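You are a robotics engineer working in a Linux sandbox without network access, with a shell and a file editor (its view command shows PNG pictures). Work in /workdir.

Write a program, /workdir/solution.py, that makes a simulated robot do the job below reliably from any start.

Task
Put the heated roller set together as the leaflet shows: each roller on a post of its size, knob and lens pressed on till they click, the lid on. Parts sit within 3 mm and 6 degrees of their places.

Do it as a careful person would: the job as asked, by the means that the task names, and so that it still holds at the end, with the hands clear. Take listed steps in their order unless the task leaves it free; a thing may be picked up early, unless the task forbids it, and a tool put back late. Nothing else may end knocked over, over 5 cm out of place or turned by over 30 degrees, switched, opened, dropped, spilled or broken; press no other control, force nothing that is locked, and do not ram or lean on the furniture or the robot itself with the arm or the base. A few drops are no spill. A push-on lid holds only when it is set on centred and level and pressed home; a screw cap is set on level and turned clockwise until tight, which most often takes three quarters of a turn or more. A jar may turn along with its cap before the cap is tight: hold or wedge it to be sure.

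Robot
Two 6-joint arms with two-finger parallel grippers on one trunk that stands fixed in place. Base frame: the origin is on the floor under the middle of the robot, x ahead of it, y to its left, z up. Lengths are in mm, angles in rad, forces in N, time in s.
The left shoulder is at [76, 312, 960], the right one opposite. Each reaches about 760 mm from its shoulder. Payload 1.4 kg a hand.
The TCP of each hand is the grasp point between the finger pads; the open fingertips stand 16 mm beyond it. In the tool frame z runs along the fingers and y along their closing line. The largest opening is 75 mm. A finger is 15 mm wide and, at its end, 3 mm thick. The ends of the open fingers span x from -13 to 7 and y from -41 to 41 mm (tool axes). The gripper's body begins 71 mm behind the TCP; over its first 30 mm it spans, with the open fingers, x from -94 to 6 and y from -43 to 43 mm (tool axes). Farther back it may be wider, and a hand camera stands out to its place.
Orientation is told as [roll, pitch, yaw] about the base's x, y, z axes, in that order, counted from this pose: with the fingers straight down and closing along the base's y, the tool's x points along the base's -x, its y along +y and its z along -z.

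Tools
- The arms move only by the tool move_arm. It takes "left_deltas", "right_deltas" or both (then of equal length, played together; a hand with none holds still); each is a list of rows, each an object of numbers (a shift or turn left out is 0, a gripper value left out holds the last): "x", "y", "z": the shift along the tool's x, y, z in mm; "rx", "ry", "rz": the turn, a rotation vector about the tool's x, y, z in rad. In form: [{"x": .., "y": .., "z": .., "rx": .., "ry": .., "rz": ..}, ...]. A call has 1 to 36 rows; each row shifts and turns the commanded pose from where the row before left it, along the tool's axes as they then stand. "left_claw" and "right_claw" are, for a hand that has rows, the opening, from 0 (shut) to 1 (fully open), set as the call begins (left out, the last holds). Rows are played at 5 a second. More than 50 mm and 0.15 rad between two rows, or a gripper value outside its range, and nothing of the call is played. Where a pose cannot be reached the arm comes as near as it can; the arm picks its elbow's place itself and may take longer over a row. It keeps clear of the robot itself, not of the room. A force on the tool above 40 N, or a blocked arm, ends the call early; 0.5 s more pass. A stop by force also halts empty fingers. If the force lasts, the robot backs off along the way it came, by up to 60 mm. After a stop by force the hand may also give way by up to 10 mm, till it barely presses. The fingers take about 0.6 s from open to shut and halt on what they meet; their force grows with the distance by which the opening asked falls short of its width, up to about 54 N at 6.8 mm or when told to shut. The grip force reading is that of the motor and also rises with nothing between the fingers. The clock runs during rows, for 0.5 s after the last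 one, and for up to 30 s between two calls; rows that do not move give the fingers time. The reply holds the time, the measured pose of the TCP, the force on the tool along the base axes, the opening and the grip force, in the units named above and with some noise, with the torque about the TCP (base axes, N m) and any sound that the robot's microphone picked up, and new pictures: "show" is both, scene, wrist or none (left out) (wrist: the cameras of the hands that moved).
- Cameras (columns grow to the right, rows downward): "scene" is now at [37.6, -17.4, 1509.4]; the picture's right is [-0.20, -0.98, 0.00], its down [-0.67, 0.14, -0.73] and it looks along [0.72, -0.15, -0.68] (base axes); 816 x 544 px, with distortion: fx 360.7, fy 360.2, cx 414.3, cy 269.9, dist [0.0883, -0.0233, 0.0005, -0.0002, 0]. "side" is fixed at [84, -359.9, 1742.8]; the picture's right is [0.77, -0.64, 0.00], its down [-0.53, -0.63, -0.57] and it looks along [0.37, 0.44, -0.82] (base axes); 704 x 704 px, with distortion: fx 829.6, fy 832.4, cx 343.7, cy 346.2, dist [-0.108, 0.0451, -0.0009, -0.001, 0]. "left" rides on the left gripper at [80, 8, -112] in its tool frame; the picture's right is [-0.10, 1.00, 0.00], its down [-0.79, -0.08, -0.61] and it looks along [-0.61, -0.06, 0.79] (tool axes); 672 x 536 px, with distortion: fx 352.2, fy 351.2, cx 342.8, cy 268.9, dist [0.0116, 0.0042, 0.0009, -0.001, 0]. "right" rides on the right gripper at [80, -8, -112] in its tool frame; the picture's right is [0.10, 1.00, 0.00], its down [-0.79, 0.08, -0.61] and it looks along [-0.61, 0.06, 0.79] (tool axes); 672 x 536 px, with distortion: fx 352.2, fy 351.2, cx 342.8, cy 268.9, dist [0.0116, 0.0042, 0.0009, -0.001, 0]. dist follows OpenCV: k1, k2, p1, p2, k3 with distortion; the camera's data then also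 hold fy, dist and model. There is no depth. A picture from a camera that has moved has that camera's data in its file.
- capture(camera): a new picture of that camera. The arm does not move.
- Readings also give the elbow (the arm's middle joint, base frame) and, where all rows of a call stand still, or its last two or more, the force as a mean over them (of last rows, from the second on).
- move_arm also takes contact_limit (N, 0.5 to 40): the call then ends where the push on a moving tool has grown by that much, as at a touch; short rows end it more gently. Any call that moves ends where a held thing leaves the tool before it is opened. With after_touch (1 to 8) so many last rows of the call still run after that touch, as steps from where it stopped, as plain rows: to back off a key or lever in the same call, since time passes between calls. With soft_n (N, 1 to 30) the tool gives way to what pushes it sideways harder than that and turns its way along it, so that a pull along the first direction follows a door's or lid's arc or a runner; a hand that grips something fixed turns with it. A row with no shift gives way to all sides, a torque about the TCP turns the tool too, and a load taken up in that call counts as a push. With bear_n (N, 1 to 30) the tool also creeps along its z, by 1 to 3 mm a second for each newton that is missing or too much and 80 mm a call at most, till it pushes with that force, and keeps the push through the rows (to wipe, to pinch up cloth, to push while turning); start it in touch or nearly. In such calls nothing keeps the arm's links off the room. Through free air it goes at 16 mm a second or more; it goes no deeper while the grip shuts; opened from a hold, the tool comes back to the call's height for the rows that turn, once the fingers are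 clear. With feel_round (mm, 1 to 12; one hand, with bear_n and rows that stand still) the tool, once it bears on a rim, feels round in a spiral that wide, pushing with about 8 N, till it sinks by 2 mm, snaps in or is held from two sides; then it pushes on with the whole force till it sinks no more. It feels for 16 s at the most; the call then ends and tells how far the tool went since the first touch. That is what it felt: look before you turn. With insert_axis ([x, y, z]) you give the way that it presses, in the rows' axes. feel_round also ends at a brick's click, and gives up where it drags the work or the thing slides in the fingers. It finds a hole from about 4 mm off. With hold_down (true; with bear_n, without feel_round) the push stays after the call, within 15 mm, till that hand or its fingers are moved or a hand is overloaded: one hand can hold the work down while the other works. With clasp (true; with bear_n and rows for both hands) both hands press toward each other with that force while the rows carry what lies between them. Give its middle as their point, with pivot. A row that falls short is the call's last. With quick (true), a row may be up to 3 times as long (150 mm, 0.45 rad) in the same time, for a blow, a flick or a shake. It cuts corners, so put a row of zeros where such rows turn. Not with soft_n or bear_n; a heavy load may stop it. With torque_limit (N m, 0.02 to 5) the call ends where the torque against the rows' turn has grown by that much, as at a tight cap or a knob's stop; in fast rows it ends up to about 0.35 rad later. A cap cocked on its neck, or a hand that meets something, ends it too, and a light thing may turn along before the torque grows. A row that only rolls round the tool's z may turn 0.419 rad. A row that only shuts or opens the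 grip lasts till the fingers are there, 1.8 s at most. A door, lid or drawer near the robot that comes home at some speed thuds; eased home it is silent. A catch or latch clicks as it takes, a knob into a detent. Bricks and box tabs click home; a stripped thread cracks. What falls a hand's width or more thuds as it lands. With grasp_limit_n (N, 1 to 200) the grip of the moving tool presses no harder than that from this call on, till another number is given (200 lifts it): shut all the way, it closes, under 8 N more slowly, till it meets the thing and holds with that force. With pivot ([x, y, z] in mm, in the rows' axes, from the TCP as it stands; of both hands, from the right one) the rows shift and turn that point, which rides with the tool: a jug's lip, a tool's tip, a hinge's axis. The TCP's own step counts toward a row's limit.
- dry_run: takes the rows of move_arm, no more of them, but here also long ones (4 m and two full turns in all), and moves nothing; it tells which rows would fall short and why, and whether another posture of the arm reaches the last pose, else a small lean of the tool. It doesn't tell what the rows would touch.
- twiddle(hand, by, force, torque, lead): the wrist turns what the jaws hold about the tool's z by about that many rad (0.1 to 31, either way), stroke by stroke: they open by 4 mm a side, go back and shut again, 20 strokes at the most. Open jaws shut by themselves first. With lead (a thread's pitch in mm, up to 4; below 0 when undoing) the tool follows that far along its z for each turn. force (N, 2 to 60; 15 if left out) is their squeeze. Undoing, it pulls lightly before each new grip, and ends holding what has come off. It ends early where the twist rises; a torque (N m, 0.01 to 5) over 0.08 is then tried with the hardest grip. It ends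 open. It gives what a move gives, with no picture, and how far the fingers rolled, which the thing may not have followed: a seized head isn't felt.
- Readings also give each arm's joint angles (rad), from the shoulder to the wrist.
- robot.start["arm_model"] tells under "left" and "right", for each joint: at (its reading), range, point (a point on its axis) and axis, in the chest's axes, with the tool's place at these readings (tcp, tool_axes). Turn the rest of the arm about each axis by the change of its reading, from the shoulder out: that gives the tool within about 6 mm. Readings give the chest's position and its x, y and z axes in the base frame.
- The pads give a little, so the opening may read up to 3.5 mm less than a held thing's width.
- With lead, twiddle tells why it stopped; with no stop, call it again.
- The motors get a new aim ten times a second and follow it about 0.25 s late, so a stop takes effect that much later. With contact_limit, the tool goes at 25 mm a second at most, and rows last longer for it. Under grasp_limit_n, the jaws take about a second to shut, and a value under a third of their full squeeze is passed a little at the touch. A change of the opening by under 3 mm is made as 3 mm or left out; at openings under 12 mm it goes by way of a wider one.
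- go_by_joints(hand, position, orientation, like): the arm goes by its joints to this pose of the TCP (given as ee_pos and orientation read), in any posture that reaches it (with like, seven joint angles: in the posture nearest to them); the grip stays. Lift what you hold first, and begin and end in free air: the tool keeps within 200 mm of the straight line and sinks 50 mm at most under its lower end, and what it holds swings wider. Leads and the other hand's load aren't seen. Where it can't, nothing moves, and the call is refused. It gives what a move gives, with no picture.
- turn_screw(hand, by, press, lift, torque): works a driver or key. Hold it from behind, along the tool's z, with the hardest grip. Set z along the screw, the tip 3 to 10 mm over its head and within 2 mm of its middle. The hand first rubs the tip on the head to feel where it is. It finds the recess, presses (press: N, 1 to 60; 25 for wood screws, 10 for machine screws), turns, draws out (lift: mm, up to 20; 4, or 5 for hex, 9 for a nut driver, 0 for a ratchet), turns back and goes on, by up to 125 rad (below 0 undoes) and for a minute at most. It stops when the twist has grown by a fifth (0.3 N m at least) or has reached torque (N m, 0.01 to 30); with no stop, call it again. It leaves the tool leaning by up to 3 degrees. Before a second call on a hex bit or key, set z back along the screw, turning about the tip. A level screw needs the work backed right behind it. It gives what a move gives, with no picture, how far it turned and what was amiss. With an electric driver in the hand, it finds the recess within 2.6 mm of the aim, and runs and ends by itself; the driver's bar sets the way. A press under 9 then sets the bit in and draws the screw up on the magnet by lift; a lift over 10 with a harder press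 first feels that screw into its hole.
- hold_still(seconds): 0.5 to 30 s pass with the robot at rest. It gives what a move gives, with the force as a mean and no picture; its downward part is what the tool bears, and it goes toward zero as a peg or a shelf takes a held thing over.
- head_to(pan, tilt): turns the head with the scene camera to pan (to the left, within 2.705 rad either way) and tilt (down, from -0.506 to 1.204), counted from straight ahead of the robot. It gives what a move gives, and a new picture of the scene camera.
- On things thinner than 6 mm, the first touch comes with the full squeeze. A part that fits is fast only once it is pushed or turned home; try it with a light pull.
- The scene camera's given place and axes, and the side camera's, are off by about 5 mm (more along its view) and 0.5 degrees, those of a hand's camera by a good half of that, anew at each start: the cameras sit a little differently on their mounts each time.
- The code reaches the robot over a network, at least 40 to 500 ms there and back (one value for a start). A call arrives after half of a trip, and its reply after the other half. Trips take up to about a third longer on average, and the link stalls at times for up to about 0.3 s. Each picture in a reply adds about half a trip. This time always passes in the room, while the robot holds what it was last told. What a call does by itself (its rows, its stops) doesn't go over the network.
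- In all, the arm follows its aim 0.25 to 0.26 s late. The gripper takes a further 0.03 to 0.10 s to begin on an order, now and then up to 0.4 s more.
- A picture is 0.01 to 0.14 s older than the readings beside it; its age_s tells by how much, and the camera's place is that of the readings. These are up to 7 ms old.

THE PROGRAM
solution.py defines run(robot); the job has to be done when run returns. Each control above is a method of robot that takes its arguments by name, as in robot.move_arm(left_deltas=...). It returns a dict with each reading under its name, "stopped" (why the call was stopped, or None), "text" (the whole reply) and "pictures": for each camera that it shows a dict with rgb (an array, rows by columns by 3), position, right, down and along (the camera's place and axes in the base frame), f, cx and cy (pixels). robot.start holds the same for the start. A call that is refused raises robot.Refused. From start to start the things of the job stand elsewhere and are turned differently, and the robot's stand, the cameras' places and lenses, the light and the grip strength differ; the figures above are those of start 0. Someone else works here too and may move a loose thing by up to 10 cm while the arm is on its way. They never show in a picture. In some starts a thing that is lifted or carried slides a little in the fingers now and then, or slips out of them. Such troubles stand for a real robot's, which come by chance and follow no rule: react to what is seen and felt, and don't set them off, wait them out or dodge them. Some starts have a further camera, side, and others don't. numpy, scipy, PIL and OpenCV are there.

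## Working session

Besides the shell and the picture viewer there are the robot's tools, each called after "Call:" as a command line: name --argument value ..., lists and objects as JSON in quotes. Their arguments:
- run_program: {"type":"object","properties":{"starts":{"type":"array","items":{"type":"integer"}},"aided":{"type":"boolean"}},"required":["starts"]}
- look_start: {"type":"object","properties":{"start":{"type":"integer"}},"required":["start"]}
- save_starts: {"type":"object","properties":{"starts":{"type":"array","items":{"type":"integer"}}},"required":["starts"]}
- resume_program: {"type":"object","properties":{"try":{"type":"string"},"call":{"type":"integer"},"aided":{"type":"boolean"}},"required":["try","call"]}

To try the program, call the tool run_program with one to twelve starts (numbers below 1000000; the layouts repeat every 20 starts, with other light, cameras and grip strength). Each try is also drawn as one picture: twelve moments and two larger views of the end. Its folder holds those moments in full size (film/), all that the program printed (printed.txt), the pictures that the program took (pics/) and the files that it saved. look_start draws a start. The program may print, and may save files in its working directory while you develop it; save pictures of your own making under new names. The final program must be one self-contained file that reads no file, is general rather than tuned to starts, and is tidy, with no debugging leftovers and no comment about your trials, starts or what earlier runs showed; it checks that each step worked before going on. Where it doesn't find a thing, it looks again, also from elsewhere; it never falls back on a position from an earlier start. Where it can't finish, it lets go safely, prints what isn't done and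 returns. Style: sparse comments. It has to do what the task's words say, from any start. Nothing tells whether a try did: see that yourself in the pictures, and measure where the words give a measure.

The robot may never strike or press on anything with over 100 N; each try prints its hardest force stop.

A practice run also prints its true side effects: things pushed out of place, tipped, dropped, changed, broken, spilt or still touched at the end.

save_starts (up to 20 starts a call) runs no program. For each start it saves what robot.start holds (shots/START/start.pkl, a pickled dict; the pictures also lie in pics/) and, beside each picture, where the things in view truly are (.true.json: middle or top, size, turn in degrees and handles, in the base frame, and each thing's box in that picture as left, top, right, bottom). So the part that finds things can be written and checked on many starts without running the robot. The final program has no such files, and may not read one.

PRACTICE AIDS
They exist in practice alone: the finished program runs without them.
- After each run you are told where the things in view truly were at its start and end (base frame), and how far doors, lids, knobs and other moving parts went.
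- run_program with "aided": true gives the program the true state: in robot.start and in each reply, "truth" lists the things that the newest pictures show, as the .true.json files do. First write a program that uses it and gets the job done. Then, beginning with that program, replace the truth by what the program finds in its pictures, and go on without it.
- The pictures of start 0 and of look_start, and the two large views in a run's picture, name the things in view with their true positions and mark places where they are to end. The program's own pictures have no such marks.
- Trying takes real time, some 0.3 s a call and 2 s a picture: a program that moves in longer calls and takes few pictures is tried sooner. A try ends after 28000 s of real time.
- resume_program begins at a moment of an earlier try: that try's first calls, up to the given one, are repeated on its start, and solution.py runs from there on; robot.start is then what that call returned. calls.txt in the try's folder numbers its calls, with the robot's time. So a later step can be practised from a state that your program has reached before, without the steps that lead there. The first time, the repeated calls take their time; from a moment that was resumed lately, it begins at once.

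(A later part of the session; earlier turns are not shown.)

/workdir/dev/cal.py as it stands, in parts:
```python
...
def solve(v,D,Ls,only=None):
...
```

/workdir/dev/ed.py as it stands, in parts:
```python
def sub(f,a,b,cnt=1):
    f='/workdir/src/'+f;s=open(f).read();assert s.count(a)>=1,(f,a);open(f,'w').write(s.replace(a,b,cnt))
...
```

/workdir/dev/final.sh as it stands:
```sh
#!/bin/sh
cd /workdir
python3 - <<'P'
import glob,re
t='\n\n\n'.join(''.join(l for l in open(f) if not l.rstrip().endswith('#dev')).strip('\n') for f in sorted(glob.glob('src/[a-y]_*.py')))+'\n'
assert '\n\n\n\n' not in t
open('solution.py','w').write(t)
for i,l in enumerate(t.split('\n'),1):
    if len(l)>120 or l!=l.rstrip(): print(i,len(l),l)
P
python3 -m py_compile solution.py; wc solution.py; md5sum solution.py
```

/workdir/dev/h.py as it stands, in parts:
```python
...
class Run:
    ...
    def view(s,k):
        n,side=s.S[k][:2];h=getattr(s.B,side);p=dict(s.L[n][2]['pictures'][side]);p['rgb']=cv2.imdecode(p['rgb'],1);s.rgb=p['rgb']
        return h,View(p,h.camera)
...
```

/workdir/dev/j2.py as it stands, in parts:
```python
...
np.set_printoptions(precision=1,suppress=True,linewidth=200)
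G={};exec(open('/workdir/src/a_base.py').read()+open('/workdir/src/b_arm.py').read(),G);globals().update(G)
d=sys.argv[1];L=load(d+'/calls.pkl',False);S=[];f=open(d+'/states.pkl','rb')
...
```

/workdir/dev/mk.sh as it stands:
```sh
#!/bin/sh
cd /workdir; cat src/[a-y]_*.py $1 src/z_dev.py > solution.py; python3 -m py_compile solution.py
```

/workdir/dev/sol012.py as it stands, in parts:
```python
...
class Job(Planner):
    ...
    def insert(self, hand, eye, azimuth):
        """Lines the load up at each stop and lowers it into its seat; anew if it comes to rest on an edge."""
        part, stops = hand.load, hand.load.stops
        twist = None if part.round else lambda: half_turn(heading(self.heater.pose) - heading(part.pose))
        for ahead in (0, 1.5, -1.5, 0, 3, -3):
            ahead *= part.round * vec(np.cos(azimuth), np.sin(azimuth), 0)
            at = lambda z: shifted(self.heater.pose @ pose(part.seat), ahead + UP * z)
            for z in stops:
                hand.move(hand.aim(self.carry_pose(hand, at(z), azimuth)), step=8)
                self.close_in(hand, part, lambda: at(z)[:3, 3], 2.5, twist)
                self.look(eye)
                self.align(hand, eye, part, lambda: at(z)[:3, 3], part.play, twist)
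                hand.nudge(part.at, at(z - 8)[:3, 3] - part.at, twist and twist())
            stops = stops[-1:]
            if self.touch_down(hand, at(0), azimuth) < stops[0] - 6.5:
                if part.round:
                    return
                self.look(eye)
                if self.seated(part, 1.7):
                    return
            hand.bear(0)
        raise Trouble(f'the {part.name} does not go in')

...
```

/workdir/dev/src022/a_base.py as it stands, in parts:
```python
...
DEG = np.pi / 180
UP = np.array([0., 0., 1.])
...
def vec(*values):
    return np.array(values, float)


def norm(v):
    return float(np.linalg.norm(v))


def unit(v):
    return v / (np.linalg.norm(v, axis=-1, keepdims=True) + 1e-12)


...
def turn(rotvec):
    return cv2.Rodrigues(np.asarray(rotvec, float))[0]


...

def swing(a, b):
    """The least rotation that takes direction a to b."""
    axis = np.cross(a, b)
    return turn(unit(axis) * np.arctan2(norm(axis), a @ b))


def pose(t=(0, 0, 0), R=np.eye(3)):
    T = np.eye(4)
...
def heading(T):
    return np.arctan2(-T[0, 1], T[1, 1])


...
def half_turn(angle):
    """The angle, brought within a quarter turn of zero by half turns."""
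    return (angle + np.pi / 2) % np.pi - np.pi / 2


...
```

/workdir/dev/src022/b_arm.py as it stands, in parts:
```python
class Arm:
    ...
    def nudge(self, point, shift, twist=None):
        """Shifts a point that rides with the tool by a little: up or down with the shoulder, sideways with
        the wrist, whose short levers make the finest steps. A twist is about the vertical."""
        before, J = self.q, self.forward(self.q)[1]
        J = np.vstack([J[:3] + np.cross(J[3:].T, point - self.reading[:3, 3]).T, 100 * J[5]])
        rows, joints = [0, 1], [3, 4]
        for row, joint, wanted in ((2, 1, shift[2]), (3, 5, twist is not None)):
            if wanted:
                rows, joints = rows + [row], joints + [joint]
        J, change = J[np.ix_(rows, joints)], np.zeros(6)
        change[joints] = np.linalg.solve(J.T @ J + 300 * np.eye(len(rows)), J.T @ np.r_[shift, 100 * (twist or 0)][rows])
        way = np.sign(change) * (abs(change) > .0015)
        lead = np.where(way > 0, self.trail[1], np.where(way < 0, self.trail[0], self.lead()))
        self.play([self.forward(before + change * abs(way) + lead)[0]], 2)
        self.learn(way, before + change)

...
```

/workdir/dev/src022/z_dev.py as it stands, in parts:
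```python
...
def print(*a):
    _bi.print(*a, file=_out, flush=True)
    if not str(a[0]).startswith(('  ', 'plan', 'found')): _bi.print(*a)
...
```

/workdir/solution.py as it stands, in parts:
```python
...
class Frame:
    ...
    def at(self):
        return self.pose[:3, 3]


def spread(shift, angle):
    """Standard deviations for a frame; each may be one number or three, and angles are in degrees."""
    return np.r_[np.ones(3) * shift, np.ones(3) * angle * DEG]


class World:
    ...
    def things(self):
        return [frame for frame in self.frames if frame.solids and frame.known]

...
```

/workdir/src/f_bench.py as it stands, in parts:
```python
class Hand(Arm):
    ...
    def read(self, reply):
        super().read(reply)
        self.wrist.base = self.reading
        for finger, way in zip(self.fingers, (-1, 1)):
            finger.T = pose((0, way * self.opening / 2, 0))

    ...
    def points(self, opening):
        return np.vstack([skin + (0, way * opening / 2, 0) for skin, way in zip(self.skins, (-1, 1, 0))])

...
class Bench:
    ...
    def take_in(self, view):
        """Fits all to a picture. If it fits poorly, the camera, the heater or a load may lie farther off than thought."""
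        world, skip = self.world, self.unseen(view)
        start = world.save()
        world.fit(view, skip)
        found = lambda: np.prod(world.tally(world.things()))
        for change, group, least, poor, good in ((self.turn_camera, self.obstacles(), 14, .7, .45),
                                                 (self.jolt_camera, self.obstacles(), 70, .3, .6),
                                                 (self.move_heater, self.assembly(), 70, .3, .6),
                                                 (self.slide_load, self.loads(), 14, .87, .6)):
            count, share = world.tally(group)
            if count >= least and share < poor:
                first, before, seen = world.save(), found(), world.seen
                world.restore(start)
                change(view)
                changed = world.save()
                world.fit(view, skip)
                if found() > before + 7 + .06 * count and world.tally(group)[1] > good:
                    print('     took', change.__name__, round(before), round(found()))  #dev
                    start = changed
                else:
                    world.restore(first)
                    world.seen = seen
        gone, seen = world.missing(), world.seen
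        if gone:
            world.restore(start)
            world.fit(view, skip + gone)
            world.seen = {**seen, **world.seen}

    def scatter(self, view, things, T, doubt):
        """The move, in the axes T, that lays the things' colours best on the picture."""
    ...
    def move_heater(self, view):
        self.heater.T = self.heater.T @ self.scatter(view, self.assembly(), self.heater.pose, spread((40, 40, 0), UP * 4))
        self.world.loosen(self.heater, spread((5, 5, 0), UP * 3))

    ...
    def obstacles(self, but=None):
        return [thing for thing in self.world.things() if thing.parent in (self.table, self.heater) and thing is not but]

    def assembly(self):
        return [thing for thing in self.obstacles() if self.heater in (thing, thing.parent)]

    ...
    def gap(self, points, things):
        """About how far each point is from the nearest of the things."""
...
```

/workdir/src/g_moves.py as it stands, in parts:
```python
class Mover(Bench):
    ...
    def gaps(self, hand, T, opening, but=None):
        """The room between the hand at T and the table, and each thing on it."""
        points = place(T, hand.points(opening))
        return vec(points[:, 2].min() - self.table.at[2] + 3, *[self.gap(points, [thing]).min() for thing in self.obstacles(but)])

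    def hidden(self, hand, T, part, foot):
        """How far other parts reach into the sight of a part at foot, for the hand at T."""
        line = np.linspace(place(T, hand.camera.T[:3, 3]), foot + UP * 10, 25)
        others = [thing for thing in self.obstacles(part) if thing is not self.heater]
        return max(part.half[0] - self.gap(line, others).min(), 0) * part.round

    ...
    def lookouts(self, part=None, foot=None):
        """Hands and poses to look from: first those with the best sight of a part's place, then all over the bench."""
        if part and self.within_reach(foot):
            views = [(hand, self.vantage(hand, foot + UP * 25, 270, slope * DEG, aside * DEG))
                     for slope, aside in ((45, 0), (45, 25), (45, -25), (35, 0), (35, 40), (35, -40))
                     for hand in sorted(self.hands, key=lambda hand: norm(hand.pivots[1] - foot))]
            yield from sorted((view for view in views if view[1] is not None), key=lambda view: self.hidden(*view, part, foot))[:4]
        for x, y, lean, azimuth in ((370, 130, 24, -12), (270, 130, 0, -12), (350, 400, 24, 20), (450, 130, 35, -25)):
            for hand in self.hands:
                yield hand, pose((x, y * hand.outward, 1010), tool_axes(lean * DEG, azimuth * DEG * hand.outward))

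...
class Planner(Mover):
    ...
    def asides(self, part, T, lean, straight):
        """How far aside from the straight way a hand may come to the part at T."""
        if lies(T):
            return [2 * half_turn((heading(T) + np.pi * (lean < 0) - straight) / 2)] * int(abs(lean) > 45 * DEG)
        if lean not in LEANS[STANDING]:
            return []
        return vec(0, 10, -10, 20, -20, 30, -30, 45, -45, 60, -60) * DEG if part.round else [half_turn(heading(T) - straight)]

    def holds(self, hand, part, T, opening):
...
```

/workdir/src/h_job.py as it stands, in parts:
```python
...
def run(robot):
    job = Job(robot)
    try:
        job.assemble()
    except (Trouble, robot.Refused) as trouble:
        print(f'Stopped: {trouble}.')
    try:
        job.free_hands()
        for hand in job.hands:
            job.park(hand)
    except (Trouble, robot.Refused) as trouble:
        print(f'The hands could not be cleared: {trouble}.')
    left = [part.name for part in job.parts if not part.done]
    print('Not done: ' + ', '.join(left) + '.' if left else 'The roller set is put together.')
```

```bash
cd /workdir; cat > /tmp/e.py <<'E'
exec(open('dev/ed.py').read())
sub('a_base.py','''def swing(a, b):
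    """The least rotation that takes direction a to b."""
    axis = np.cross(a, b)
    return turn(unit(axis) * np.arctan2(norm(axis), a @ b))


''','')
sub('b_arm.py','''        J, change = J[np.ix_(rows, joints)], np.zeros(6)
        change[joints] = np.linalg.solve(J.T @ J + 300 * np.eye(len(rows)), J.T @ np.r_[shift, 100 * (twist or 0)][rows])
''','''        J, target, change = J[np.ix_(rows, joints)], np.r_[shift, 100 * (twist or 0)][rows], np.zeros(6)
        change[joints] = np.linalg.solve(J.T @ J + 300 * np.eye(len(rows)), J.T @ target)
''')
sub('f_bench.py','''"""Fits all to a picture. If it fits poorly, the camera, the heater or a load may lie farther off than thought."""''',
'''"""Fits all to a picture. If that goes poorly, the camera, the heater or a load may lie farther off."""''')
sub('f_bench.py','''        self.heater.T = self.heater.T @ self.scatter(view, self.assembly(), self.heater.pose, spread((40, 40, 0), UP * 4))
''','''        move = self.scatter(view, self.assembly(), self.heater.pose, spread((40, 40, 0), UP * 4))
        self.heater.T = self.heater.T @ move
''')
sub('f_bench.py','''        return [thing for thing in self.world.things() if thing.parent in (self.table, self.heater) and thing is not but]
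''','''        grounds = self.table, self.heater
        return [thing for thing in self.world.things() if thing.parent in grounds and thing is not but]
''')
sub('g_moves.py','''        return vec(points[:, 2].min() - self.table.at[2] + 3, *[self.gap(points, [thing]).min() for thing in self.obstacles(but)])
''','''        gaps = [self.gap(points, [thing]).min() for thing in self.obstacles(but)]
        return vec(points[:, 2].min() - self.table.at[2] + 3, *gaps)
''')
sub('g_moves.py','''            yield from sorted((view for view in views if view[1] is not None), key=lambda view: self.hidden(*view, part, foot))[:4]
''','''            views = [view for view in views if view[1] is not None]
            yield from sorted(views, key=lambda view: self.hidden(*view, part, foot))[:4]
''')
sub('g_moves.py','''        return vec(0, 10, -10, 20, -20, 30, -30, 45, -45, 60, -60) * DEG if part.round else [half_turn(heading(T) - straight)]
''','''        if part.round:
            return vec(0, 10, -10, 20, -20, 30, -30, 45, -45, 60, -60) * DEG
        return [half_turn(heading(T) - straight)]
''')
sub('h_job.py','''    except (Trouble, robot.Refused) as trouble:
        print(f'Stopped''','''    except Exception as trouble:  # whatever it was, the hands still have to let go
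        print(f'Stopped''')
E
python3 /tmp/e.py; grep -n swing src/*.py dev/*.py | head; dev/final.sh; cp solution.py dev/final_v1.py
```

```text
dev/sol012.py:42:def swing(a, b):
dev/sol012.py:1182:        R = swing(part.pose[:3, 2], UP) @ hand.tool.pose[:3, :3]
dev/sol013.py:42:def swing(a, b):
dev/sol013.py:1182:        R = swing(part.pose[:3, 2], UP) @ hand.tool.pose[:3, :3]
dev/sol014.py:42:def swing(a, b):
dev/sol014.py:1220:        R = swing(part.pose[:3, 2], UP) @ hand.tool.pose[:3, :3]
 1540  9237 75019 solution.py
8495c42f5575f5dff87419d930946642  solution.py
```

Call:
run_program --starts '[32,33,34,35,36,37,38,39,40,41,42,43]'

```text
start 32: the program ran to its end; ended at 761 s after 345 calls; force stops 0; side effects: none; picture: runs/028_start32/film.png
truly, at the start (base frame, mm): large roller middle [503.0, 257.0, 779.0], turned 180.0 degrees; large roller middle [503.0, 187.0, 779.0], turned 180.0 degrees; medium roller middle [503.0, 119.0, 779.0], turned 180.0 degrees; medium roller middle [503.0, 55.0, 779.0], turned 180.0 degrees; small roller middle [503.0, -45.0, 779.0], turned 180.0 degrees; small roller middle [503.0, -103.0, 779.0], turned 180.0 degrees; pin cup middle [503.0, -197.0, 774.0], turned 180.0 degrees; roller lid middle [661.0, -110.0, 793.0], turned -90.0 degrees; heat knob middle [553.0, -140.0, 757.0], turned 180.0 degrees; lamp lens middle [563.0, -200.0, 758.0], turned 180.0 degrees; roller heater middle [638.0, 160.0, 791.0], turned -90.0 degrees; green work board middle [575.0, 25.0, 744.0], turned -90.0 degrees
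truly, at the end (base frame, mm): large roller middle [625.0, 227.0, 815.0], turned 179.0 degrees; large roller middle [684.0, 227.0, 815.0], turned -168.0 degrees; medium roller middle [685.0, 178.0, 815.0], turned -158.0 degrees; medium roller middle [625.0, 178.0, 815.0], turned -152.0 degrees; small roller middle [685.0, 134.0, 815.0], turned -146.0 degrees; small roller middle [625.0, 134.0, 815.0], turned -143.0 degrees; pin cup middle [655.0, 89.0, 810.0], turned -106.0 degrees; roller lid middle [655.0, 160.0, 829.0], turned -90.0 degrees; heat knob middle [573.0, 100.0, 793.0], turned -159.0 degrees; lamp lens middle [573.0, 235.0, 794.0], turned -131.0 degrees; hair towel middle [576.0, 576.0, 763.0], its own corners [[556.0, 567.0, 745.0], [682.0, 479.0, 748.0], [667.0, 660.0, 745.0], [465.0, 712.0, 745.0]], 33% lying open; roller heater middle [638.0, 160.0, 791.0], turned -90.0 degrees
The roller set is put together.

start 33: the program ran to its end; ended at 765 s after 309 calls; force stops 0; side effects: none; picture: runs/028_start33/film.png
truly, at the start (base frame, mm): large roller middle [503.0, 257.0, 779.0], turned 180.0 degrees; large roller middle [503.0, 187.0, 779.0], turned 180.0 degrees; medium roller middle [503.0, 119.0, 779.0], turned 180.0 degrees; medium roller middle [503.0, 55.0, 779.0], turned 180.0 degrees; small roller middle [503.0, -45.0, 779.0], turned 180.0 degrees; small roller middle [503.0, -103.0, 779.0], turned 180.0 degrees; pin cup middle [503.0, -197.0, 774.0], turned 180.0 degrees; roller lid middle [661.0, -110.0, 793.0], turned -90.0 degrees; heat knob middle [553.0, -140.0, 757.0], turned 180.0 degrees; lamp lens middle [563.0, -200.0, 758.0], turned 180.0 degrees; hair towel middle [576.0, 576.0,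 763.0], its own corners [[556.0, 567.0, 745.0], [682.0, 479.0, 748.0], [667.0, 660.0, 745.0], [465.0, 712.0, 745.0]], 33% lying open
truly, at the end (base frame, mm): large roller middle [684.0, 228.0, 815.0], turned 179.0 degrees; large roller middle [625.0, 227.0, 815.0], turned -173.0 degrees; medium roller middle [625.0, 178.0, 815.0], turned -160.0 degrees; medium roller middle [685.0, 178.0, 815.0], turned -151.0 degrees; small roller middle [685.0, 134.0, 815.0], turned -147.0 degrees; small roller middle [625.0, 134.0, 815.0], turned -144.0 degrees; pin cup middle [655.0, 90.0, 810.0], turned -107.0 degrees; roller lid middle [655.0, 159.0, 829.0], turned -90.0 degrees; heat knob middle [574.0, 100.0, 793.0], turned -160.0 degrees; lamp lens middle [574.0, 235.0, 794.0], turned -130.0 degrees; hair towel middle [576.0, 576.0, 763.0], its own corners [[556.0, 567.0, 745.0], [682.0, 479.0, 748.0], [667.0, 660.0, 745.0], [465.0, 712.0, 745.0]], 33% lying open
The roller set is put together.

start 34: the program ran to its end; ended at 792 s after 358 calls; force stops 0; side effects: none; picture: runs/028_start34/film.png
truly, at the start (base frame, mm): large roller middle [503.0, 257.0, 779.0], turned 180.0 degrees; large roller middle [503.0, 187.0, 779.0], turned 180.0 degrees; medium roller middle [503.0, 119.0, 779.0], turned 180.0 degrees; medium roller middle [503.0, 55.0, 779.0], turned 180.0 degrees; small roller middle [503.0, -45.0, 779.0], turned 180.0 degrees; small roller middle [503.0, -103.0, 779.0], turned 180.0 degrees; pin cup middle [503.0, -197.0, 774.0], turned 180.0 degrees; roller lid middle [661.0, -110.0, 793.0], turned -90.0 degrees; heat knob middle [553.0, -140.0, 757.0], turned 180.0 degrees; lamp lens middle [563.0, -200.0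, 758.0], turned 180.0 degrees; green work board middle [575.0, 25.0, 744.0], turned -90.0 degrees; roller heater middle [638.0, 160.0, 791.0], turned -90.0 degrees
truly, at the end (base frame, mm): large roller middle [624.0, 227.0, 815.0], turned 178.0 degrees; large roller middle [684.0, 228.0, 815.0], turned -168.0 degrees; medium roller middle [685.0, 178.0, 815.0], turned -159.0 degrees; medium roller middle [625.0, 178.0, 815.0], turned -152.0 degrees; small roller middle [685.0, 134.0, 815.0], turned -146.0 degrees; small roller middle [625.0, 134.0, 815.0], turned -143.0 degrees; pin cup middle [654.0, 90.0, 810.0], turned -121.0 degrees; roller lid middle [654.0, 159.0, 829.0], turned -90.0 degrees; heat knob middle [573.0, 100.0, 793.0], turned -159.0 degrees; lamp lens middle [573.0, 235.0, 794.0], turned -129.0 degrees
Trying again: the large roller is not where it was.
The roller set is put together.

start 35: the program ran to its end; ended at 695 s after 312 calls; force stops 0; side effects: none; picture: runs/028_start35/film.png
truly, at the start (base frame, mm): large roller middle [503.0, 257.0, 779.0], turned 180.0 degrees; large roller middle [503.0, 187.0, 779.0], turned 180.0 degrees; medium roller middle [503.0, 119.0, 779.0], turned 180.0 degrees; medium roller middle [503.0, 55.0, 779.0], turned 180.0 degrees; small roller middle [503.0, -45.0, 779.0], turned 180.0 degrees; small roller middle [503.0, -103.0, 779.0], turned 180.0 degrees; pin cup middle [503.0, -197.0, 774.0], turned 180.0 degrees; roller lid middle [661.0, -110.0, 793.0], turned -90.0 degrees; heat knob middle [553.0, -140.0, 757.0], turned 180.0 degrees; lamp lens middle [563.0, -200.0, 758.0], turned 180.0 degrees; green work board middle [575.0, 25.0, 744.0], turned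 -90.0 degrees; roller heater middle [638.0, 160.0, 791.0], turned -90.0 degrees
truly, at the end (base frame, mm): large roller middle [625.0, 228.0, 815.0], turned 178.0 degrees; large roller middle [685.0, 228.0, 815.0], turned -172.0 degrees; medium roller middle [685.0, 178.0, 815.0], turned -159.0 degrees; medium roller middle [625.0, 178.0, 815.0], turned -154.0 degrees; small roller middle [625.0, 134.0, 815.0], turned -150.0 degrees; small roller middle [685.0, 134.0, 815.0], turned -133.0 degrees; pin cup middle [655.0, 90.0, 810.0], turned -121.0 degrees; roller lid middle [654.0, 159.0, 829.0], turned -90.0 degrees; heat knob middle [574.0, 100.0, 793.0], turned -160.0 degrees; lamp lens middle [574.0, 235.0, 794.0], turned -131.0 degrees
The roller set is put together.

start 36: the program ran to its end; ended at 829 s after 370 calls; force stops 0; side effects: none; picture: runs/028_start36/film.png
truly, at the start (base frame, mm): large roller middle [503.0, 257.0, 779.0], turned 180.0 degrees; large roller middle [503.0, 187.0, 779.0], turned 180.0 degrees; medium roller middle [503.0, 119.0, 779.0], turned 180.0 degrees; medium roller middle [503.0, 55.0, 779.0], turned 180.0 degrees; small roller middle [503.0, -45.0, 779.0], turned 180.0 degrees; small roller middle [503.0, -103.0, 779.0], turned 180.0 degrees; pin cup middle [503.0, -197.0, 774.0], turned 180.0 degrees; roller lid middle [661.0, -110.0, 793.0], turned -90.0 degrees; heat knob middle [553.0, -140.0, 757.0], turned 180.0 degrees; lamp lens middle [563.0, -200.0, 758.0], turned 180.0 degrees; green work board middle [575.0, 25.0, 744.0], turned -90.0 degrees; roller heater middle [638.0, 160.0, 791.0], turned -90.0 degrees
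truly, at the end (base frame, mm): large roller middle [684.0, 228.0, 815.0], turned 179.0 degrees; large roller middle [625.0, 228.0, 815.0], turned -175.0 degrees; medium roller middle [685.0, 178.0, 815.0], turned -159.0 degrees; medium roller middle [625.0, 178.0, 815.0], turned -153.0 degrees; small roller middle [685.0, 134.0, 815.0], turned -147.0 degrees; small roller middle [625.0, 133.0, 815.0], turned -141.0 degrees; pin cup middle [655.0, 90.0, 810.0], turned -105.0 degrees; roller lid middle [655.0, 160.0, 829.0], turned -90.0 degrees; heat knob middle [574.0, 100.0, 793.0], turned -161.0 degrees; lamp lens middle [574.0, 235.0, 794.0], turned -119.0 degrees; hair towel middle [576.0, 576.0, 763.0], its own corners [[556.0, 567.0, 745.0], [682.0, 479.0, 748.0], [667.0, 660.0, 745.0], [465.0, 712.0, 745.0]], 33% lying open
Trying again: the lens has not clicked.
Trying again: the lid is not where it was.
The roller set is put together.

start 37: the program ran to its end; ended at 749 s after 335 calls; force stops 0; side effects: none; picture: runs/028_start37/film.png
truly, at the start (base frame, mm): large roller middle [503.0, 257.0, 779.0], turned 180.0 degrees; large roller middle [503.0, 187.0, 779.0], turned 180.0 degrees; medium roller middle [503.0, 119.0, 779.0], turned 180.0 degrees; medium roller middle [503.0, 55.0, 779.0], turned 180.0 degrees; small roller middle [503.0, -45.0, 779.0], turned 180.0 degrees; small roller middle [503.0, -103.0, 779.0], turned 180.0 degrees; pin cup middle [503.0, -197.0, 774.0], turned 180.0 degrees; roller lid middle [661.0, -110.0, 793.0], turned -90.0 degrees; heat knob middle [553.0, -140.0, 757.0], turned 180.0 degrees; lamp lens middle [563.0, -200.0, 758.0], turned 180.0 degrees; hair towel middle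 [576.0, 576.0, 763.0], its own corners [[556.0, 567.0, 745.0], [682.0, 479.0, 748.0], [667.0, 660.0, 745.0], [465.0, 712.0, 745.0]], 33% lying open
truly, at the end (base frame, mm): large roller middle [626.0, 228.0, 815.0], turned -179.0 degrees; large roller middle [685.0, 227.0, 815.0], turned -171.0 degrees; medium roller middle [685.0, 178.0, 815.0], turned -159.0 degrees; medium roller middle [625.0, 178.0, 815.0], turned -153.0 degrees; small roller middle [685.0, 134.0, 815.0], turned -148.0 degrees; small roller middle [625.0, 134.0, 815.0], turned -145.0 degrees; pin cup middle [654.0, 90.0, 810.0], turned -107.0 degrees; roller lid middle [655.0, 159.0, 829.0], turned -90.0 degrees; heat knob middle [574.0, 100.0, 793.0], turned -160.0 degrees; lamp lens middle [574.0, 235.0, 794.0], turned -126.0 degrees; hair towel middle [576.0, 576.0, 763.0], its own corners [[556.0, 567.0, 745.0], [682.0, 479.0, 748.0], [667.0, 660.0, 745.0], [465.0, 712.0, 745.0]], 33% lying open
Trying again: the large roller is not where it was.
The roller set is put together.

start 38: the program ran to its end; ended at 961 s after 388 calls; force stops 0; side effects: none; picture: runs/028_start38/film.png
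truly, at the start (base frame, mm): large roller middle [503.0, 257.0, 779.0], turned 180.0 degrees; large roller middle [503.0, 187.0, 779.0], turned 180.0 degrees; medium roller middle [503.0, 119.0, 779.0], turned 180.0 degrees; medium roller middle [503.0, 55.0, 779.0], turned 180.0 degrees; small roller middle [503.0, -45.0, 779.0], turned 180.0 degrees; small roller middle [503.0, -103.0, 779.0], turned 180.0 degrees; pin cup middle [503.0, -197.0, 774.0], turned 180.0 degrees; roller lid middle [661.0, -110.0, 793.0], turned -90.0 degrees; heat knob middle [553.0, -140.0, 757.0], turned 180.0 degrees; lamp lens middle [563.0, -200.0, 758.0], turned 180.0 degrees; green work board middle [575.0, 25.0, 744.0], turned -90.0 degrees; roller heater middle [638.0, 160.0, 791.0], turned -90.0 degrees
truly, at the end (base frame, mm): large roller middle [625.0, 228.0, 815.0], turned 179.0 degrees; large roller middle [685.0, 228.0, 815.0], turned -15.0 degrees; medium roller middle [625.0, 178.0, 815.0], turned -160.0 degrees; medium roller middle [685.0, 178.0, 815.0], turned -152.0 degrees; small roller middle [685.0, 134.0, 815.0], turned -147.0 degrees; small roller middle [625.0, 134.0, 815.0], turned -144.0 degrees; pin cup middle [655.0, 89.0, 810.0], turned -107.0 degrees; roller lid middle [654.0, 160.0, 829.0], turned -90.0 degrees; heat knob middle [574.0, 100.0, 793.0], turned -161.0 degrees; lamp lens middle [574.0, 235.0, 794.0], turned -120.0 degrees
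Trying again: the large roller has slipped out.
Trying again: the lens has not clicked.
The roller set is put together.

start 39: the program ran to its end; ended at 887 s after 356 calls; force stops 0; side effects: none; picture: runs/028_start39/film.png
truly, at the start (base frame, mm): large roller middle [503.0, 257.0, 779.0], turned 180.0 degrees; large roller middle [503.0, 187.0, 779.0], turned 180.0 degrees; medium roller middle [503.0, 119.0, 779.0], turned 180.0 degrees; medium roller middle [503.0, 55.0, 779.0], turned 180.0 degrees; small roller middle [503.0, -45.0, 779.0], turned 180.0 degrees; small roller middle [503.0, -103.0, 779.0], turned 180.0 degrees; pin cup middle [503.0, -197.0, 774.0], turned 180.0 degrees; roller lid middle [661.0, -110.0, 793.0], turned -90.0 degrees; heat knob middle [553.0, -140.0, 757.0], turned 180.0 degrees; lamp lens middle [563.0, -200.0, 758.0], turned 180.0 degrees; green work board middle [575.0, 25.0, 744.0], turned -90.0 degrees; roller heater middle [638.0, 160.0, 791.0], turned -90.0 degrees
truly, at the end (base frame, mm): large roller middle [624.0, 228.0, 815.0], turned 179.0 degrees; large roller middle [684.0, 228.0, 815.0], turned -174.0 degrees; medium roller middle [685.0, 177.0, 815.0], turned -159.0 degrees; medium roller middle [625.0, 178.0, 815.0], turned -153.0 degrees; small roller middle [685.0, 134.0, 815.0], turned -146.0 degrees; small roller middle [625.0, 133.0, 815.0], turned -177.0 degrees; pin cup middle [655.0, 90.0, 810.0], turned -120.0 degrees; roller lid middle [654.0, 160.0, 829.0], turned -90.0 degrees; heat knob middle [574.0, 100.0, 793.0], turned -160.0 degrees; lamp lens middle [574.0, 235.0, 794.0], turned -132.0 degrees
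Trying again: the small roller has slipped out.
Trying again: the small roller has slipped out.
The roller set is put together.

start 40: the program ran to its end; ended at 757 s after 286 calls; force stops 0; side effects: none; picture: runs/028_start40/film.png
truly, at the start (base frame, mm): large roller middle [503.0, 257.0, 779.0], turned 180.0 degrees; large roller middle [503.0, 187.0, 779.0], turned 180.0 degrees; medium roller middle [503.0, 119.0, 779.0], turned 180.0 degrees; medium roller middle [503.0, 55.0, 779.0], turned 180.0 degrees; small roller middle [503.0, -45.0, 779.0], turned 180.0 degrees; small roller middle [503.0, -103.0, 779.0], turned 180.0 degrees; pin cup middle [503.0, -197.0, 774.0], turned 180.0 degrees; roller lid middle [661.0, -110.0, 793.0], turned -90.0 degrees; heat knob middle [553.0, -140.0, 757.0], turned 180.0 degrees; lamp lens middle [563.0, -200.0, 758.0], turned 180.0 degrees; green work board middle [575.0, 25.0, 744.0], turned -90.0 degrees; roller heater middle [638.0, 160.0, 791.0], turned -90.0 degrees
truly, at the end (base frame, mm): large roller middle [624.0, 228.0, 815.0], turned 178.0 degrees; large roller middle [685.0, 228.0, 815.0], turned -172.0 degrees; medium roller middle [625.0, 178.0, 815.0], turned -160.0 degrees; medium roller middle [685.0, 178.0, 815.0], turned -162.0 degrees; small roller middle [625.0, 133.0, 815.0], turned -150.0 degrees; small roller middle [685.0, 134.0, 815.0], turned -133.0 degrees; pin cup middle [654.0, 90.0, 810.0], turned -121.0 degrees; roller lid middle [654.0, 160.0, 829.0], turned -90.0 degrees; heat knob middle [574.0, 100.0, 793.0], turned -160.0 degrees; lamp lens middle [574.0, 235.0, 794.0], turned -149.0 degrees
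The roller set is put together.

start 41: the program ran to its end; ended at 328 s after 91 calls; force stops 0; side effects: none; picture: runs/028_start41/film.png
truly, at the start (base frame, mm): large roller middle [503.0, 257.0, 779.0], turned 180.0 degrees; large roller middle [503.0, 187.0, 779.0], turned 180.0 degrees; medium roller middle [503.0, 119.0, 779.0], turned 180.0 degrees; medium roller middle [503.0, 55.0, 779.0], turned 180.0 degrees; small roller middle [503.0, -45.0, 779.0], turned 180.0 degrees; small roller middle [503.0, -103.0, 779.0], turned 180.0 degrees; pin cup middle [503.0, -197.0, 774.0], turned 180.0 degrees; roller lid middle [661.0, -110.0, 793.0], turned -90.0 degrees; heat knob middle [553.0, -140.0, 757.0], turned 180.0 degrees; lamp lens middle [563.0, -200.0, 758.0], turned 180.0 degrees; green work board middle [575.0, 25.0, 744.0], turned -90.0 degrees; roller heater middle [638.0, 160.0, 791.0], turned -90.0 degrees
truly, at the end (base frame, mm): large roller middle [624.0, 228.0, 815.0], turned 178.0 degrees; large roller middle [685.0, 228.0, 815.0], turned -172.0 degrees; medium roller middle [503.0, 119.0, 779.0], turned 180.0 degrees; medium roller middle [476.0, 89.0, 764.0], turned -142.0 degrees; small roller middle [503.0, -45.0, 779.0], turned 180.0 degrees; small roller middle [503.0, -103.0, 779.0], turned 180.0 degrees; pin cup middle [503.0, -197.0, 774.0], turned 180.0 degrees; roller lid middle [661.0, -110.0, 793.0], turned -90.0 degrees; heat knob middle [553.0, -140.0, 757.0], turned 180.0 degrees; lamp lens middle [563.0, -200.0, 758.0], turned 180.0 degrees
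Trying again: the medium roller has slipped out.
Trying again: no hand can take the medium roller to its place.
Trying again: no hand can take the medium roller to its place.
Trying again: no hand can take the medium roller to its place.
Trying again: no hand can take the medium roller to its place.
Trying again: no hand can take the medium roller to its place.
Stopped: no hand can take the medium roller to its place.
Not done: medium roller, medium roller, small roller, small roller, pin cup, lens, knob, lid.

start 42: the program ran to its end; ended at 962 s after 449 calls; force stops 0; side effects: none; picture: runs/028_start42/film.png
truly, at the start (base frame, mm): large roller middle [503.0, 257.0, 779.0], turned 180.0 degrees; large roller middle [503.0, 187.0, 779.0], turned 180.0 degrees; medium roller middle [503.0, 119.0, 779.0], turned 180.0 degrees; medium roller middle [503.0, 55.0, 779.0], turned 180.0 degrees; small roller middle [503.0, -45.0, 779.0], turned 180.0 degrees; small roller middle [503.0, -103.0, 779.0], turned 180.0 degrees; pin cup middle [503.0, -197.0, 774.0], turned 180.0 degrees; roller lid middle [661.0, -110.0, 793.0], turned -90.0 degrees; heat knob middle [553.0, -140.0, 757.0], turned 180.0 degrees; lamp lens middle [563.0, -200.0, 758.0], turned 180.0 degrees; roller heater middle [638.0, 160.0, 791.0], turned -90.0 degrees; green work board middle [575.0, 25.0, 744.0], turned -90.0 degrees
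truly, at the end (base frame, mm): large roller middle [624.0, 227.0, 815.0], turned 179.0 degrees; large roller middle [684.0, 227.0, 815.0], turned -172.0 degrees; medium roller middle [625.0, 178.0, 815.0], turned -159.0 degrees; medium roller middle [684.0, 178.0, 815.0], turned -151.0 degrees; small roller middle [684.0, 134.0, 815.0], turned -146.0 degrees; small roller middle [625.0, 134.0, 815.0], turned -143.0 degrees; pin cup middle [655.0, 90.0, 810.0], turned -105.0 degrees; roller lid middle [654.0, 160.0, 829.0], turned -90.0 degrees; heat knob middle [573.0, 100.0, 793.0], turned -158.0 degrees; lamp lens middle [573.0, 235.0, 794.0], turned -129.0 degrees
Trying again: the lens does not go in.
The roller set is put together.

start 43: the program ran to its end; ended at 993 s after 404 calls; force stops 0; side effects: none; picture: runs/028_start43/film.png
truly, at the start (base frame, mm): large roller middle [503.0, 257.0, 779.0], turned 180.0 degrees; large roller middle [503.0, 187.0, 779.0], turned 180.0 degrees; medium roller middle [503.0, 119.0, 779.0], turned 180.0 degrees; medium roller middle [503.0, 55.0, 779.0], turned 180.0 degrees; small roller middle [503.0, -45.0, 779.0], turned 180.0 degrees; small roller middle [503.0, -103.0, 779.0], turned 180.0 degrees; pin cup middle [503.0, -197.0, 774.0], turned 180.0 degrees; roller lid middle [661.0, -110.0, 793.0], turned -90.0 degrees; heat knob middle [553.0, -140.0, 757.0], turned 180.0 degrees; lamp lens middle [563.0, -200.0, 758.0], turned 180.0 degrees; hair towel middle [576.0, 576.0, 763.0], its own corners [[556.0, 567.0, 745.0], [682.0, 479.0, 748.0], [667.0, 660.0, 745.0], [465.0, 712.0, 745.0]], 33% lying open
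truly, at the end (base frame, mm): large roller middle [685.0, 228.0, 815.0], turned 178.0 degrees; large roller middle [625.0, 228.0, 815.0], turned -175.0 degrees; medium roller middle [685.0, 178.0, 815.0], turned -159.0 degrees; medium roller middle [625.0, 178.0, 815.0], turned -153.0 degrees; small roller middle [625.0, 134.0, 815.0], turned -148.0 degrees; small roller middle [685.0, 133.0, 815.0], turned -133.0 degrees; pin cup middle [655.0, 90.0, 810.0], turned -107.0 degrees; roller lid middle [654.0, 159.0, 829.0], turned -90.0 degrees; heat knob middle [574.0, 100.0, 793.0], turned -160.0 degrees; lamp lens middle [573.0, 235.0, 794.0], turned -131.0 degrees; hair towel middle [576.0, 576.0, 763.0], its own corners [[556.0, 567.0, 745.0], [682.0, 479.0, 748.0], [667.0, 660.0, 745.0], [465.0, 712.0, 745.0]], 33% lying open
Trying again: the lens has not clicked.
Trying again: the lid is not where it was.
The roller set is put together.
```

View /workdir/runs/028_start41/film.png

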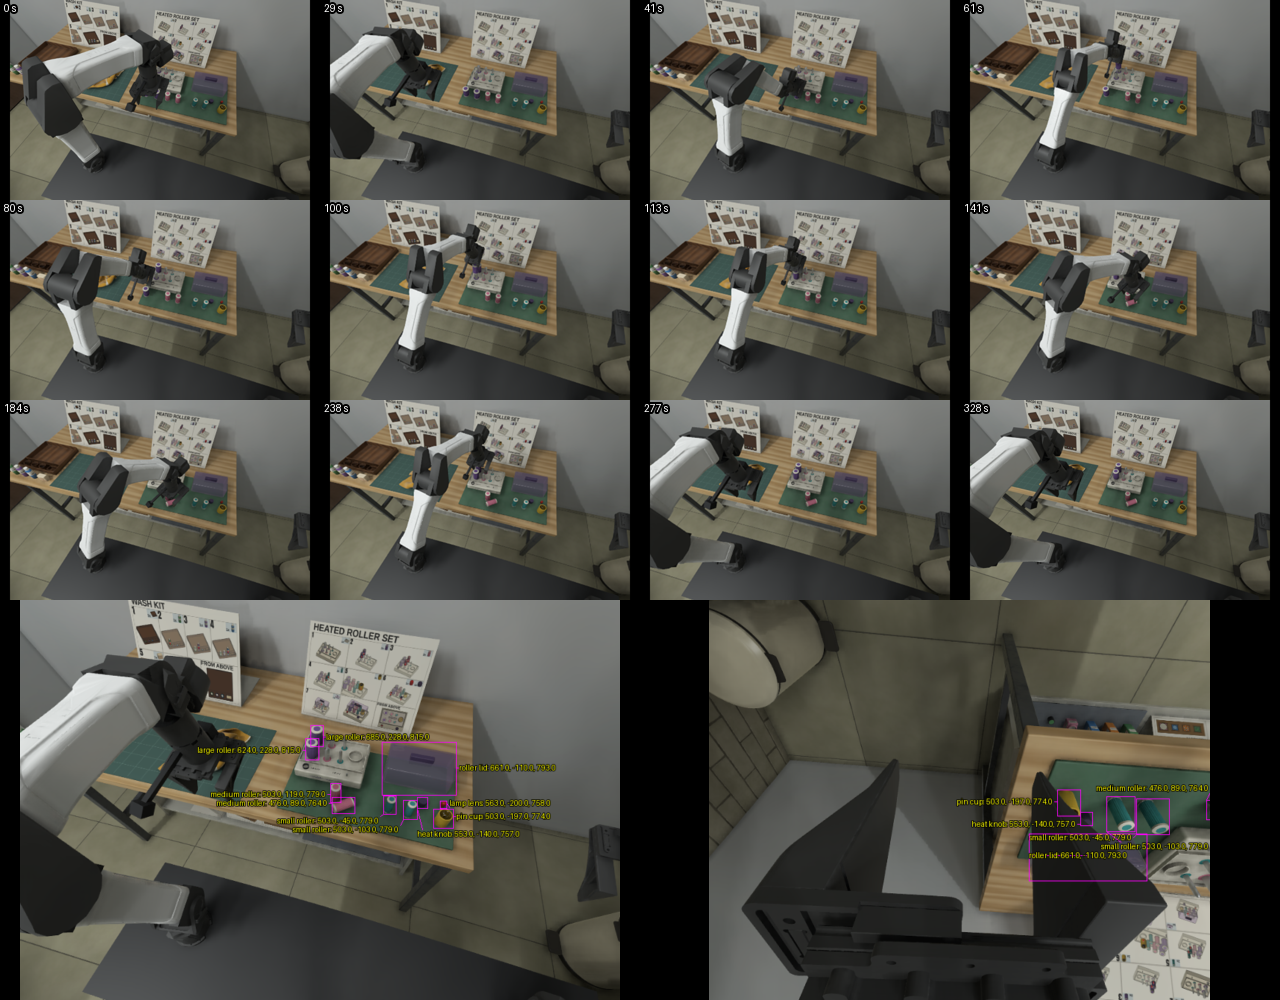

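```bash
cd /workdir; ls runs/028_start41 runs/028_start41/pics | head -80; cat runs/028_start41/calls.txt | cut -c1-200 | tail -50
```

```text
runs/028_start41:
calls.txt
film
film.png
pics
printed.txt
solution.py

runs/028_start41/pics:
000_left.json
000_left.png
000_right.json
000_right.png
000_scene.json
000_scene.png
000_side.json
000_side.png
004_left.json
004_left.png
008_right.json
008_right.png
012_left.json
012_left.png
015_left.json
015_left.png
019_left.json
019_left.png
022_left.json
022_left.png
025_left.json
025_left.png
028_left.json
028_left.png
038_left.json
038_left.png
042_left.json
042_left.png
044_left.json
044_left.png
048_left.json
048_left.png
051_left.json
051_left.png
054_left.json
054_left.png
065_left.json
065_left.png
068_left.json
068_left.png
070_left.json
070_left.png
074_left.json
074_left.png
078_left.json
078_left.png
082_right.json
082_right.png
086_left.json
086_left.png
089_left.json
089_left.png
093_right.json
093_right.png
097_left.json
097_left.png
100_left.json
100_left.png
102_left.json
102_left.png
106_right.json
106_right.png
110_left.json
110_left.png
113_left.json
113_left.png
115_left.json
115_left.png
119_right.json
119_right.png
42 102.7 s move_arm
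43 104.2 s move_arm
44 106.8 s move_arm
45 108.5 s move_arm
46 110.6 s move_arm
47 112.8 s move_arm
48 115.0 s move_arm
49 115.9 s move_arm
50 124.0 s move_arm
51 125.0 s move_arm
52 127.3 s move_arm
53 128.2 s move_arm
54 131.1 s move_arm
55 133.2 s move_arm
56 134.1 s move_arm
57 137.3 s move_arm
58 140.5 s move_arm
59 141.4 s move_arm
60 150.2 s move_arm
61 155.8 s move_arm
62 156.7 s move_arm
63 174.2 s move_arm
64 178.9 s move_arm
65 179.8 s move_arm
66 184.0 s move_arm
67 184.9 s move_arm
68 193.7 s move_arm
69 199.0 s move_arm
70 199.9 s move_arm
71 217.7 s move_arm
72 222.4 s move_arm
73 223.3 s move_arm
74 237.8 s move_arm
75 238.7 s move_arm
76 242.9 s move_arm
77 243.8 s move_arm
78 252.5 s move_arm
79 257.9 s move_arm
80 258.9 s move_arm
81 276.6 s move_arm
82 281.3 s move_arm
83 282.2 s move_arm
84 294.0 s move_arm
85 294.9 s move_arm
86 299.1 s move_arm
87 300.0 s move_arm
88 307.4 s move_arm
89 312.9 s move_arm
90 313.9 s move_arm
91 327.8 s move_arm
```

```bash
cd /workdir; dev/mk.sh; cat dev/m.py dev/calls.py dev/drop.py dev/pa.py dev/q.py; for s in 38 39; do cat runs/028_start$s/printed.txt; done
```

```text
import sys,cv2
sys.path.insert(0,'/workdir/dev')
from mont import mont
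d=sys.argv[1];ns=sys.argv[2:]
ims=[cv2.imread(f'/workdir/runs/{d}/o{int(n):03d}.jpg') for n in ns]
ims=[i[:600,110:900] if i.shape[1]==1008 else i[::-1,::-1] for i in ims]
mont(ims,'/workdir/v/a.jpg',2,True,ns)
import pickle,cv2
def load(path,pics=True):
    f=open(path,'rb');L=[]
    while True:
        try:n,k,r=pickle.load(f)
        except EOFError:return L
        if pics:
            for p in r['pictures'].values():p['rgb']=cv2.imdecode(p['rgb'],1)
        L.append((n,k,r))


_travel, _DROPPED, _finish = Mover.travel, set(), Job.finish
DROP = range(10)
def _dropping(self, hand, goal, **options):
    part = hand.load
    if part and part not in _DROPPED and self.parts.index(part) in DROP:
        _DROPPED.add(part)
        g = np.random.default_rng(int(abs(self.robot.start['left_ee_pos'][0]) * 10) + self.parts.index(part))
        h = g.uniform(20, 70); a = g.uniform(0, 2 * np.pi); t = g.uniform(10, 35) * DEG * (1 if part.round else .2)
        self.rise(hand, h)
        c = part.at + UP * part.height / 2
        hand.move(pose(c, turn(vec(np.cos(a), np.sin(a), 0) * t)) @ pose(-c) @ hand.reading)
        print('DROP', part.name, round(h), round(a / DEG), round(t / DEG))
        try: hand.grip(part.wide)
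        finally:
            print('  landed', [(x['centre'], x['tilt'], x['yaw']) for x in self.robot.last.get('truth', []) if part.name.split()[-1] == x['name'].split()[-1] and x['name'][:3] in (part.name[:3], 'hea', 'lam', 'rol')])
    return _travel(self, hand, goal, **options)
Mover.travel = _dropping
def _going_on(self, part):
    try: _finish(self, part)
    except Trouble as t:
        print('GAVE UP', t)
        self.free_hands()
Job.finish = _going_on
"""put_aside offline: at each logged look with a load, is there a place?"""
exec(open('/workdir/dev/ly.py').read().split("if __name__")[0])
for name in sys.argv[1:]:
    L=load(f'/workdir/runs/{name}/calls.pkl',False);S=states(name);B=Job(Fake(L[0][2]));W=B.world;F=W.frames
    at(name,[s for s in S if all(x[1] for x in s[2])][0][0],L,S,B)
    B.footprints=np.vstack([place(t.pose,t.solids[0].corners) for t in B.obstacles()])[:,:2]
    out=[]
    for a,s in zip(S,S[1:]):
        ls=[(j,l) for j,l in enumerate(s[4]) if l and not a[4][j]]
        if not ls:continue
        j,l=ls[0];h=B.hands[j];at(name,s[0],L,S,B);h.load=p=F[l];B.way=h,LEANS[3];t=time.time()
        B.pass_on=lambda hand,part,T,az:out.append(f'{h.side[0]}:{p.name[:3]}{T[:2,3].round().astype(int).tolist()}/{time.time()-t:.1f}s')
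        try:B.put_aside(h)
        except Trouble:out.append(f'{h.side[0]}:{p.name[:3]} NONE {time.time()-t:.1f}s')
        h.load=None
    print(name,*out)
import sys,numpy as np
sys.path.insert(0,'/workdir/dev')
from calls import load
np.set_printoptions(precision=1,suppress=True,linewidth=200)
L=load(f'/workdir/runs/{sys.argv[1]}/calls.pkl',False);s=sys.argv[2];name=sys.argv[5] if len(sys.argv)>5 else 'xx'
for i in range(int(sys.argv[3]),int(sys.argv[4])+1):
    n,k,r=L[i];q=np.array(r[s+'_joint angles'])[[0,1,3,4,5,6]];q0=np.array(L[i-1][2][s+'_joint angles'])[[0,1,3,4,5,6]]
    t=[(x['centre'],x['tilt'],x['foot_top_z']) for x in r.get('truth',[]) if any(w in x['name'] for w in name.split(','))]
    print(i,r['clock'],len(k.get(s+'_deltas',[])),'P' if r['pictures'] else ' ',np.array(r[s+'_ee_pos']),((q-q0)*1000).round().astype(int),r[s+'_opening'],np.array(r.get(s+'_mean force',[0])),r.get('heard',''),'STOP' if r['stopped'] else '',t)
Trying again: the large roller has slipped out.
Trying again: the lens has not clicked.
The roller set is put together.
Trying again: the small roller has slipped out.
Trying again: the small roller has slipped out.
The roller set is put together.
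```

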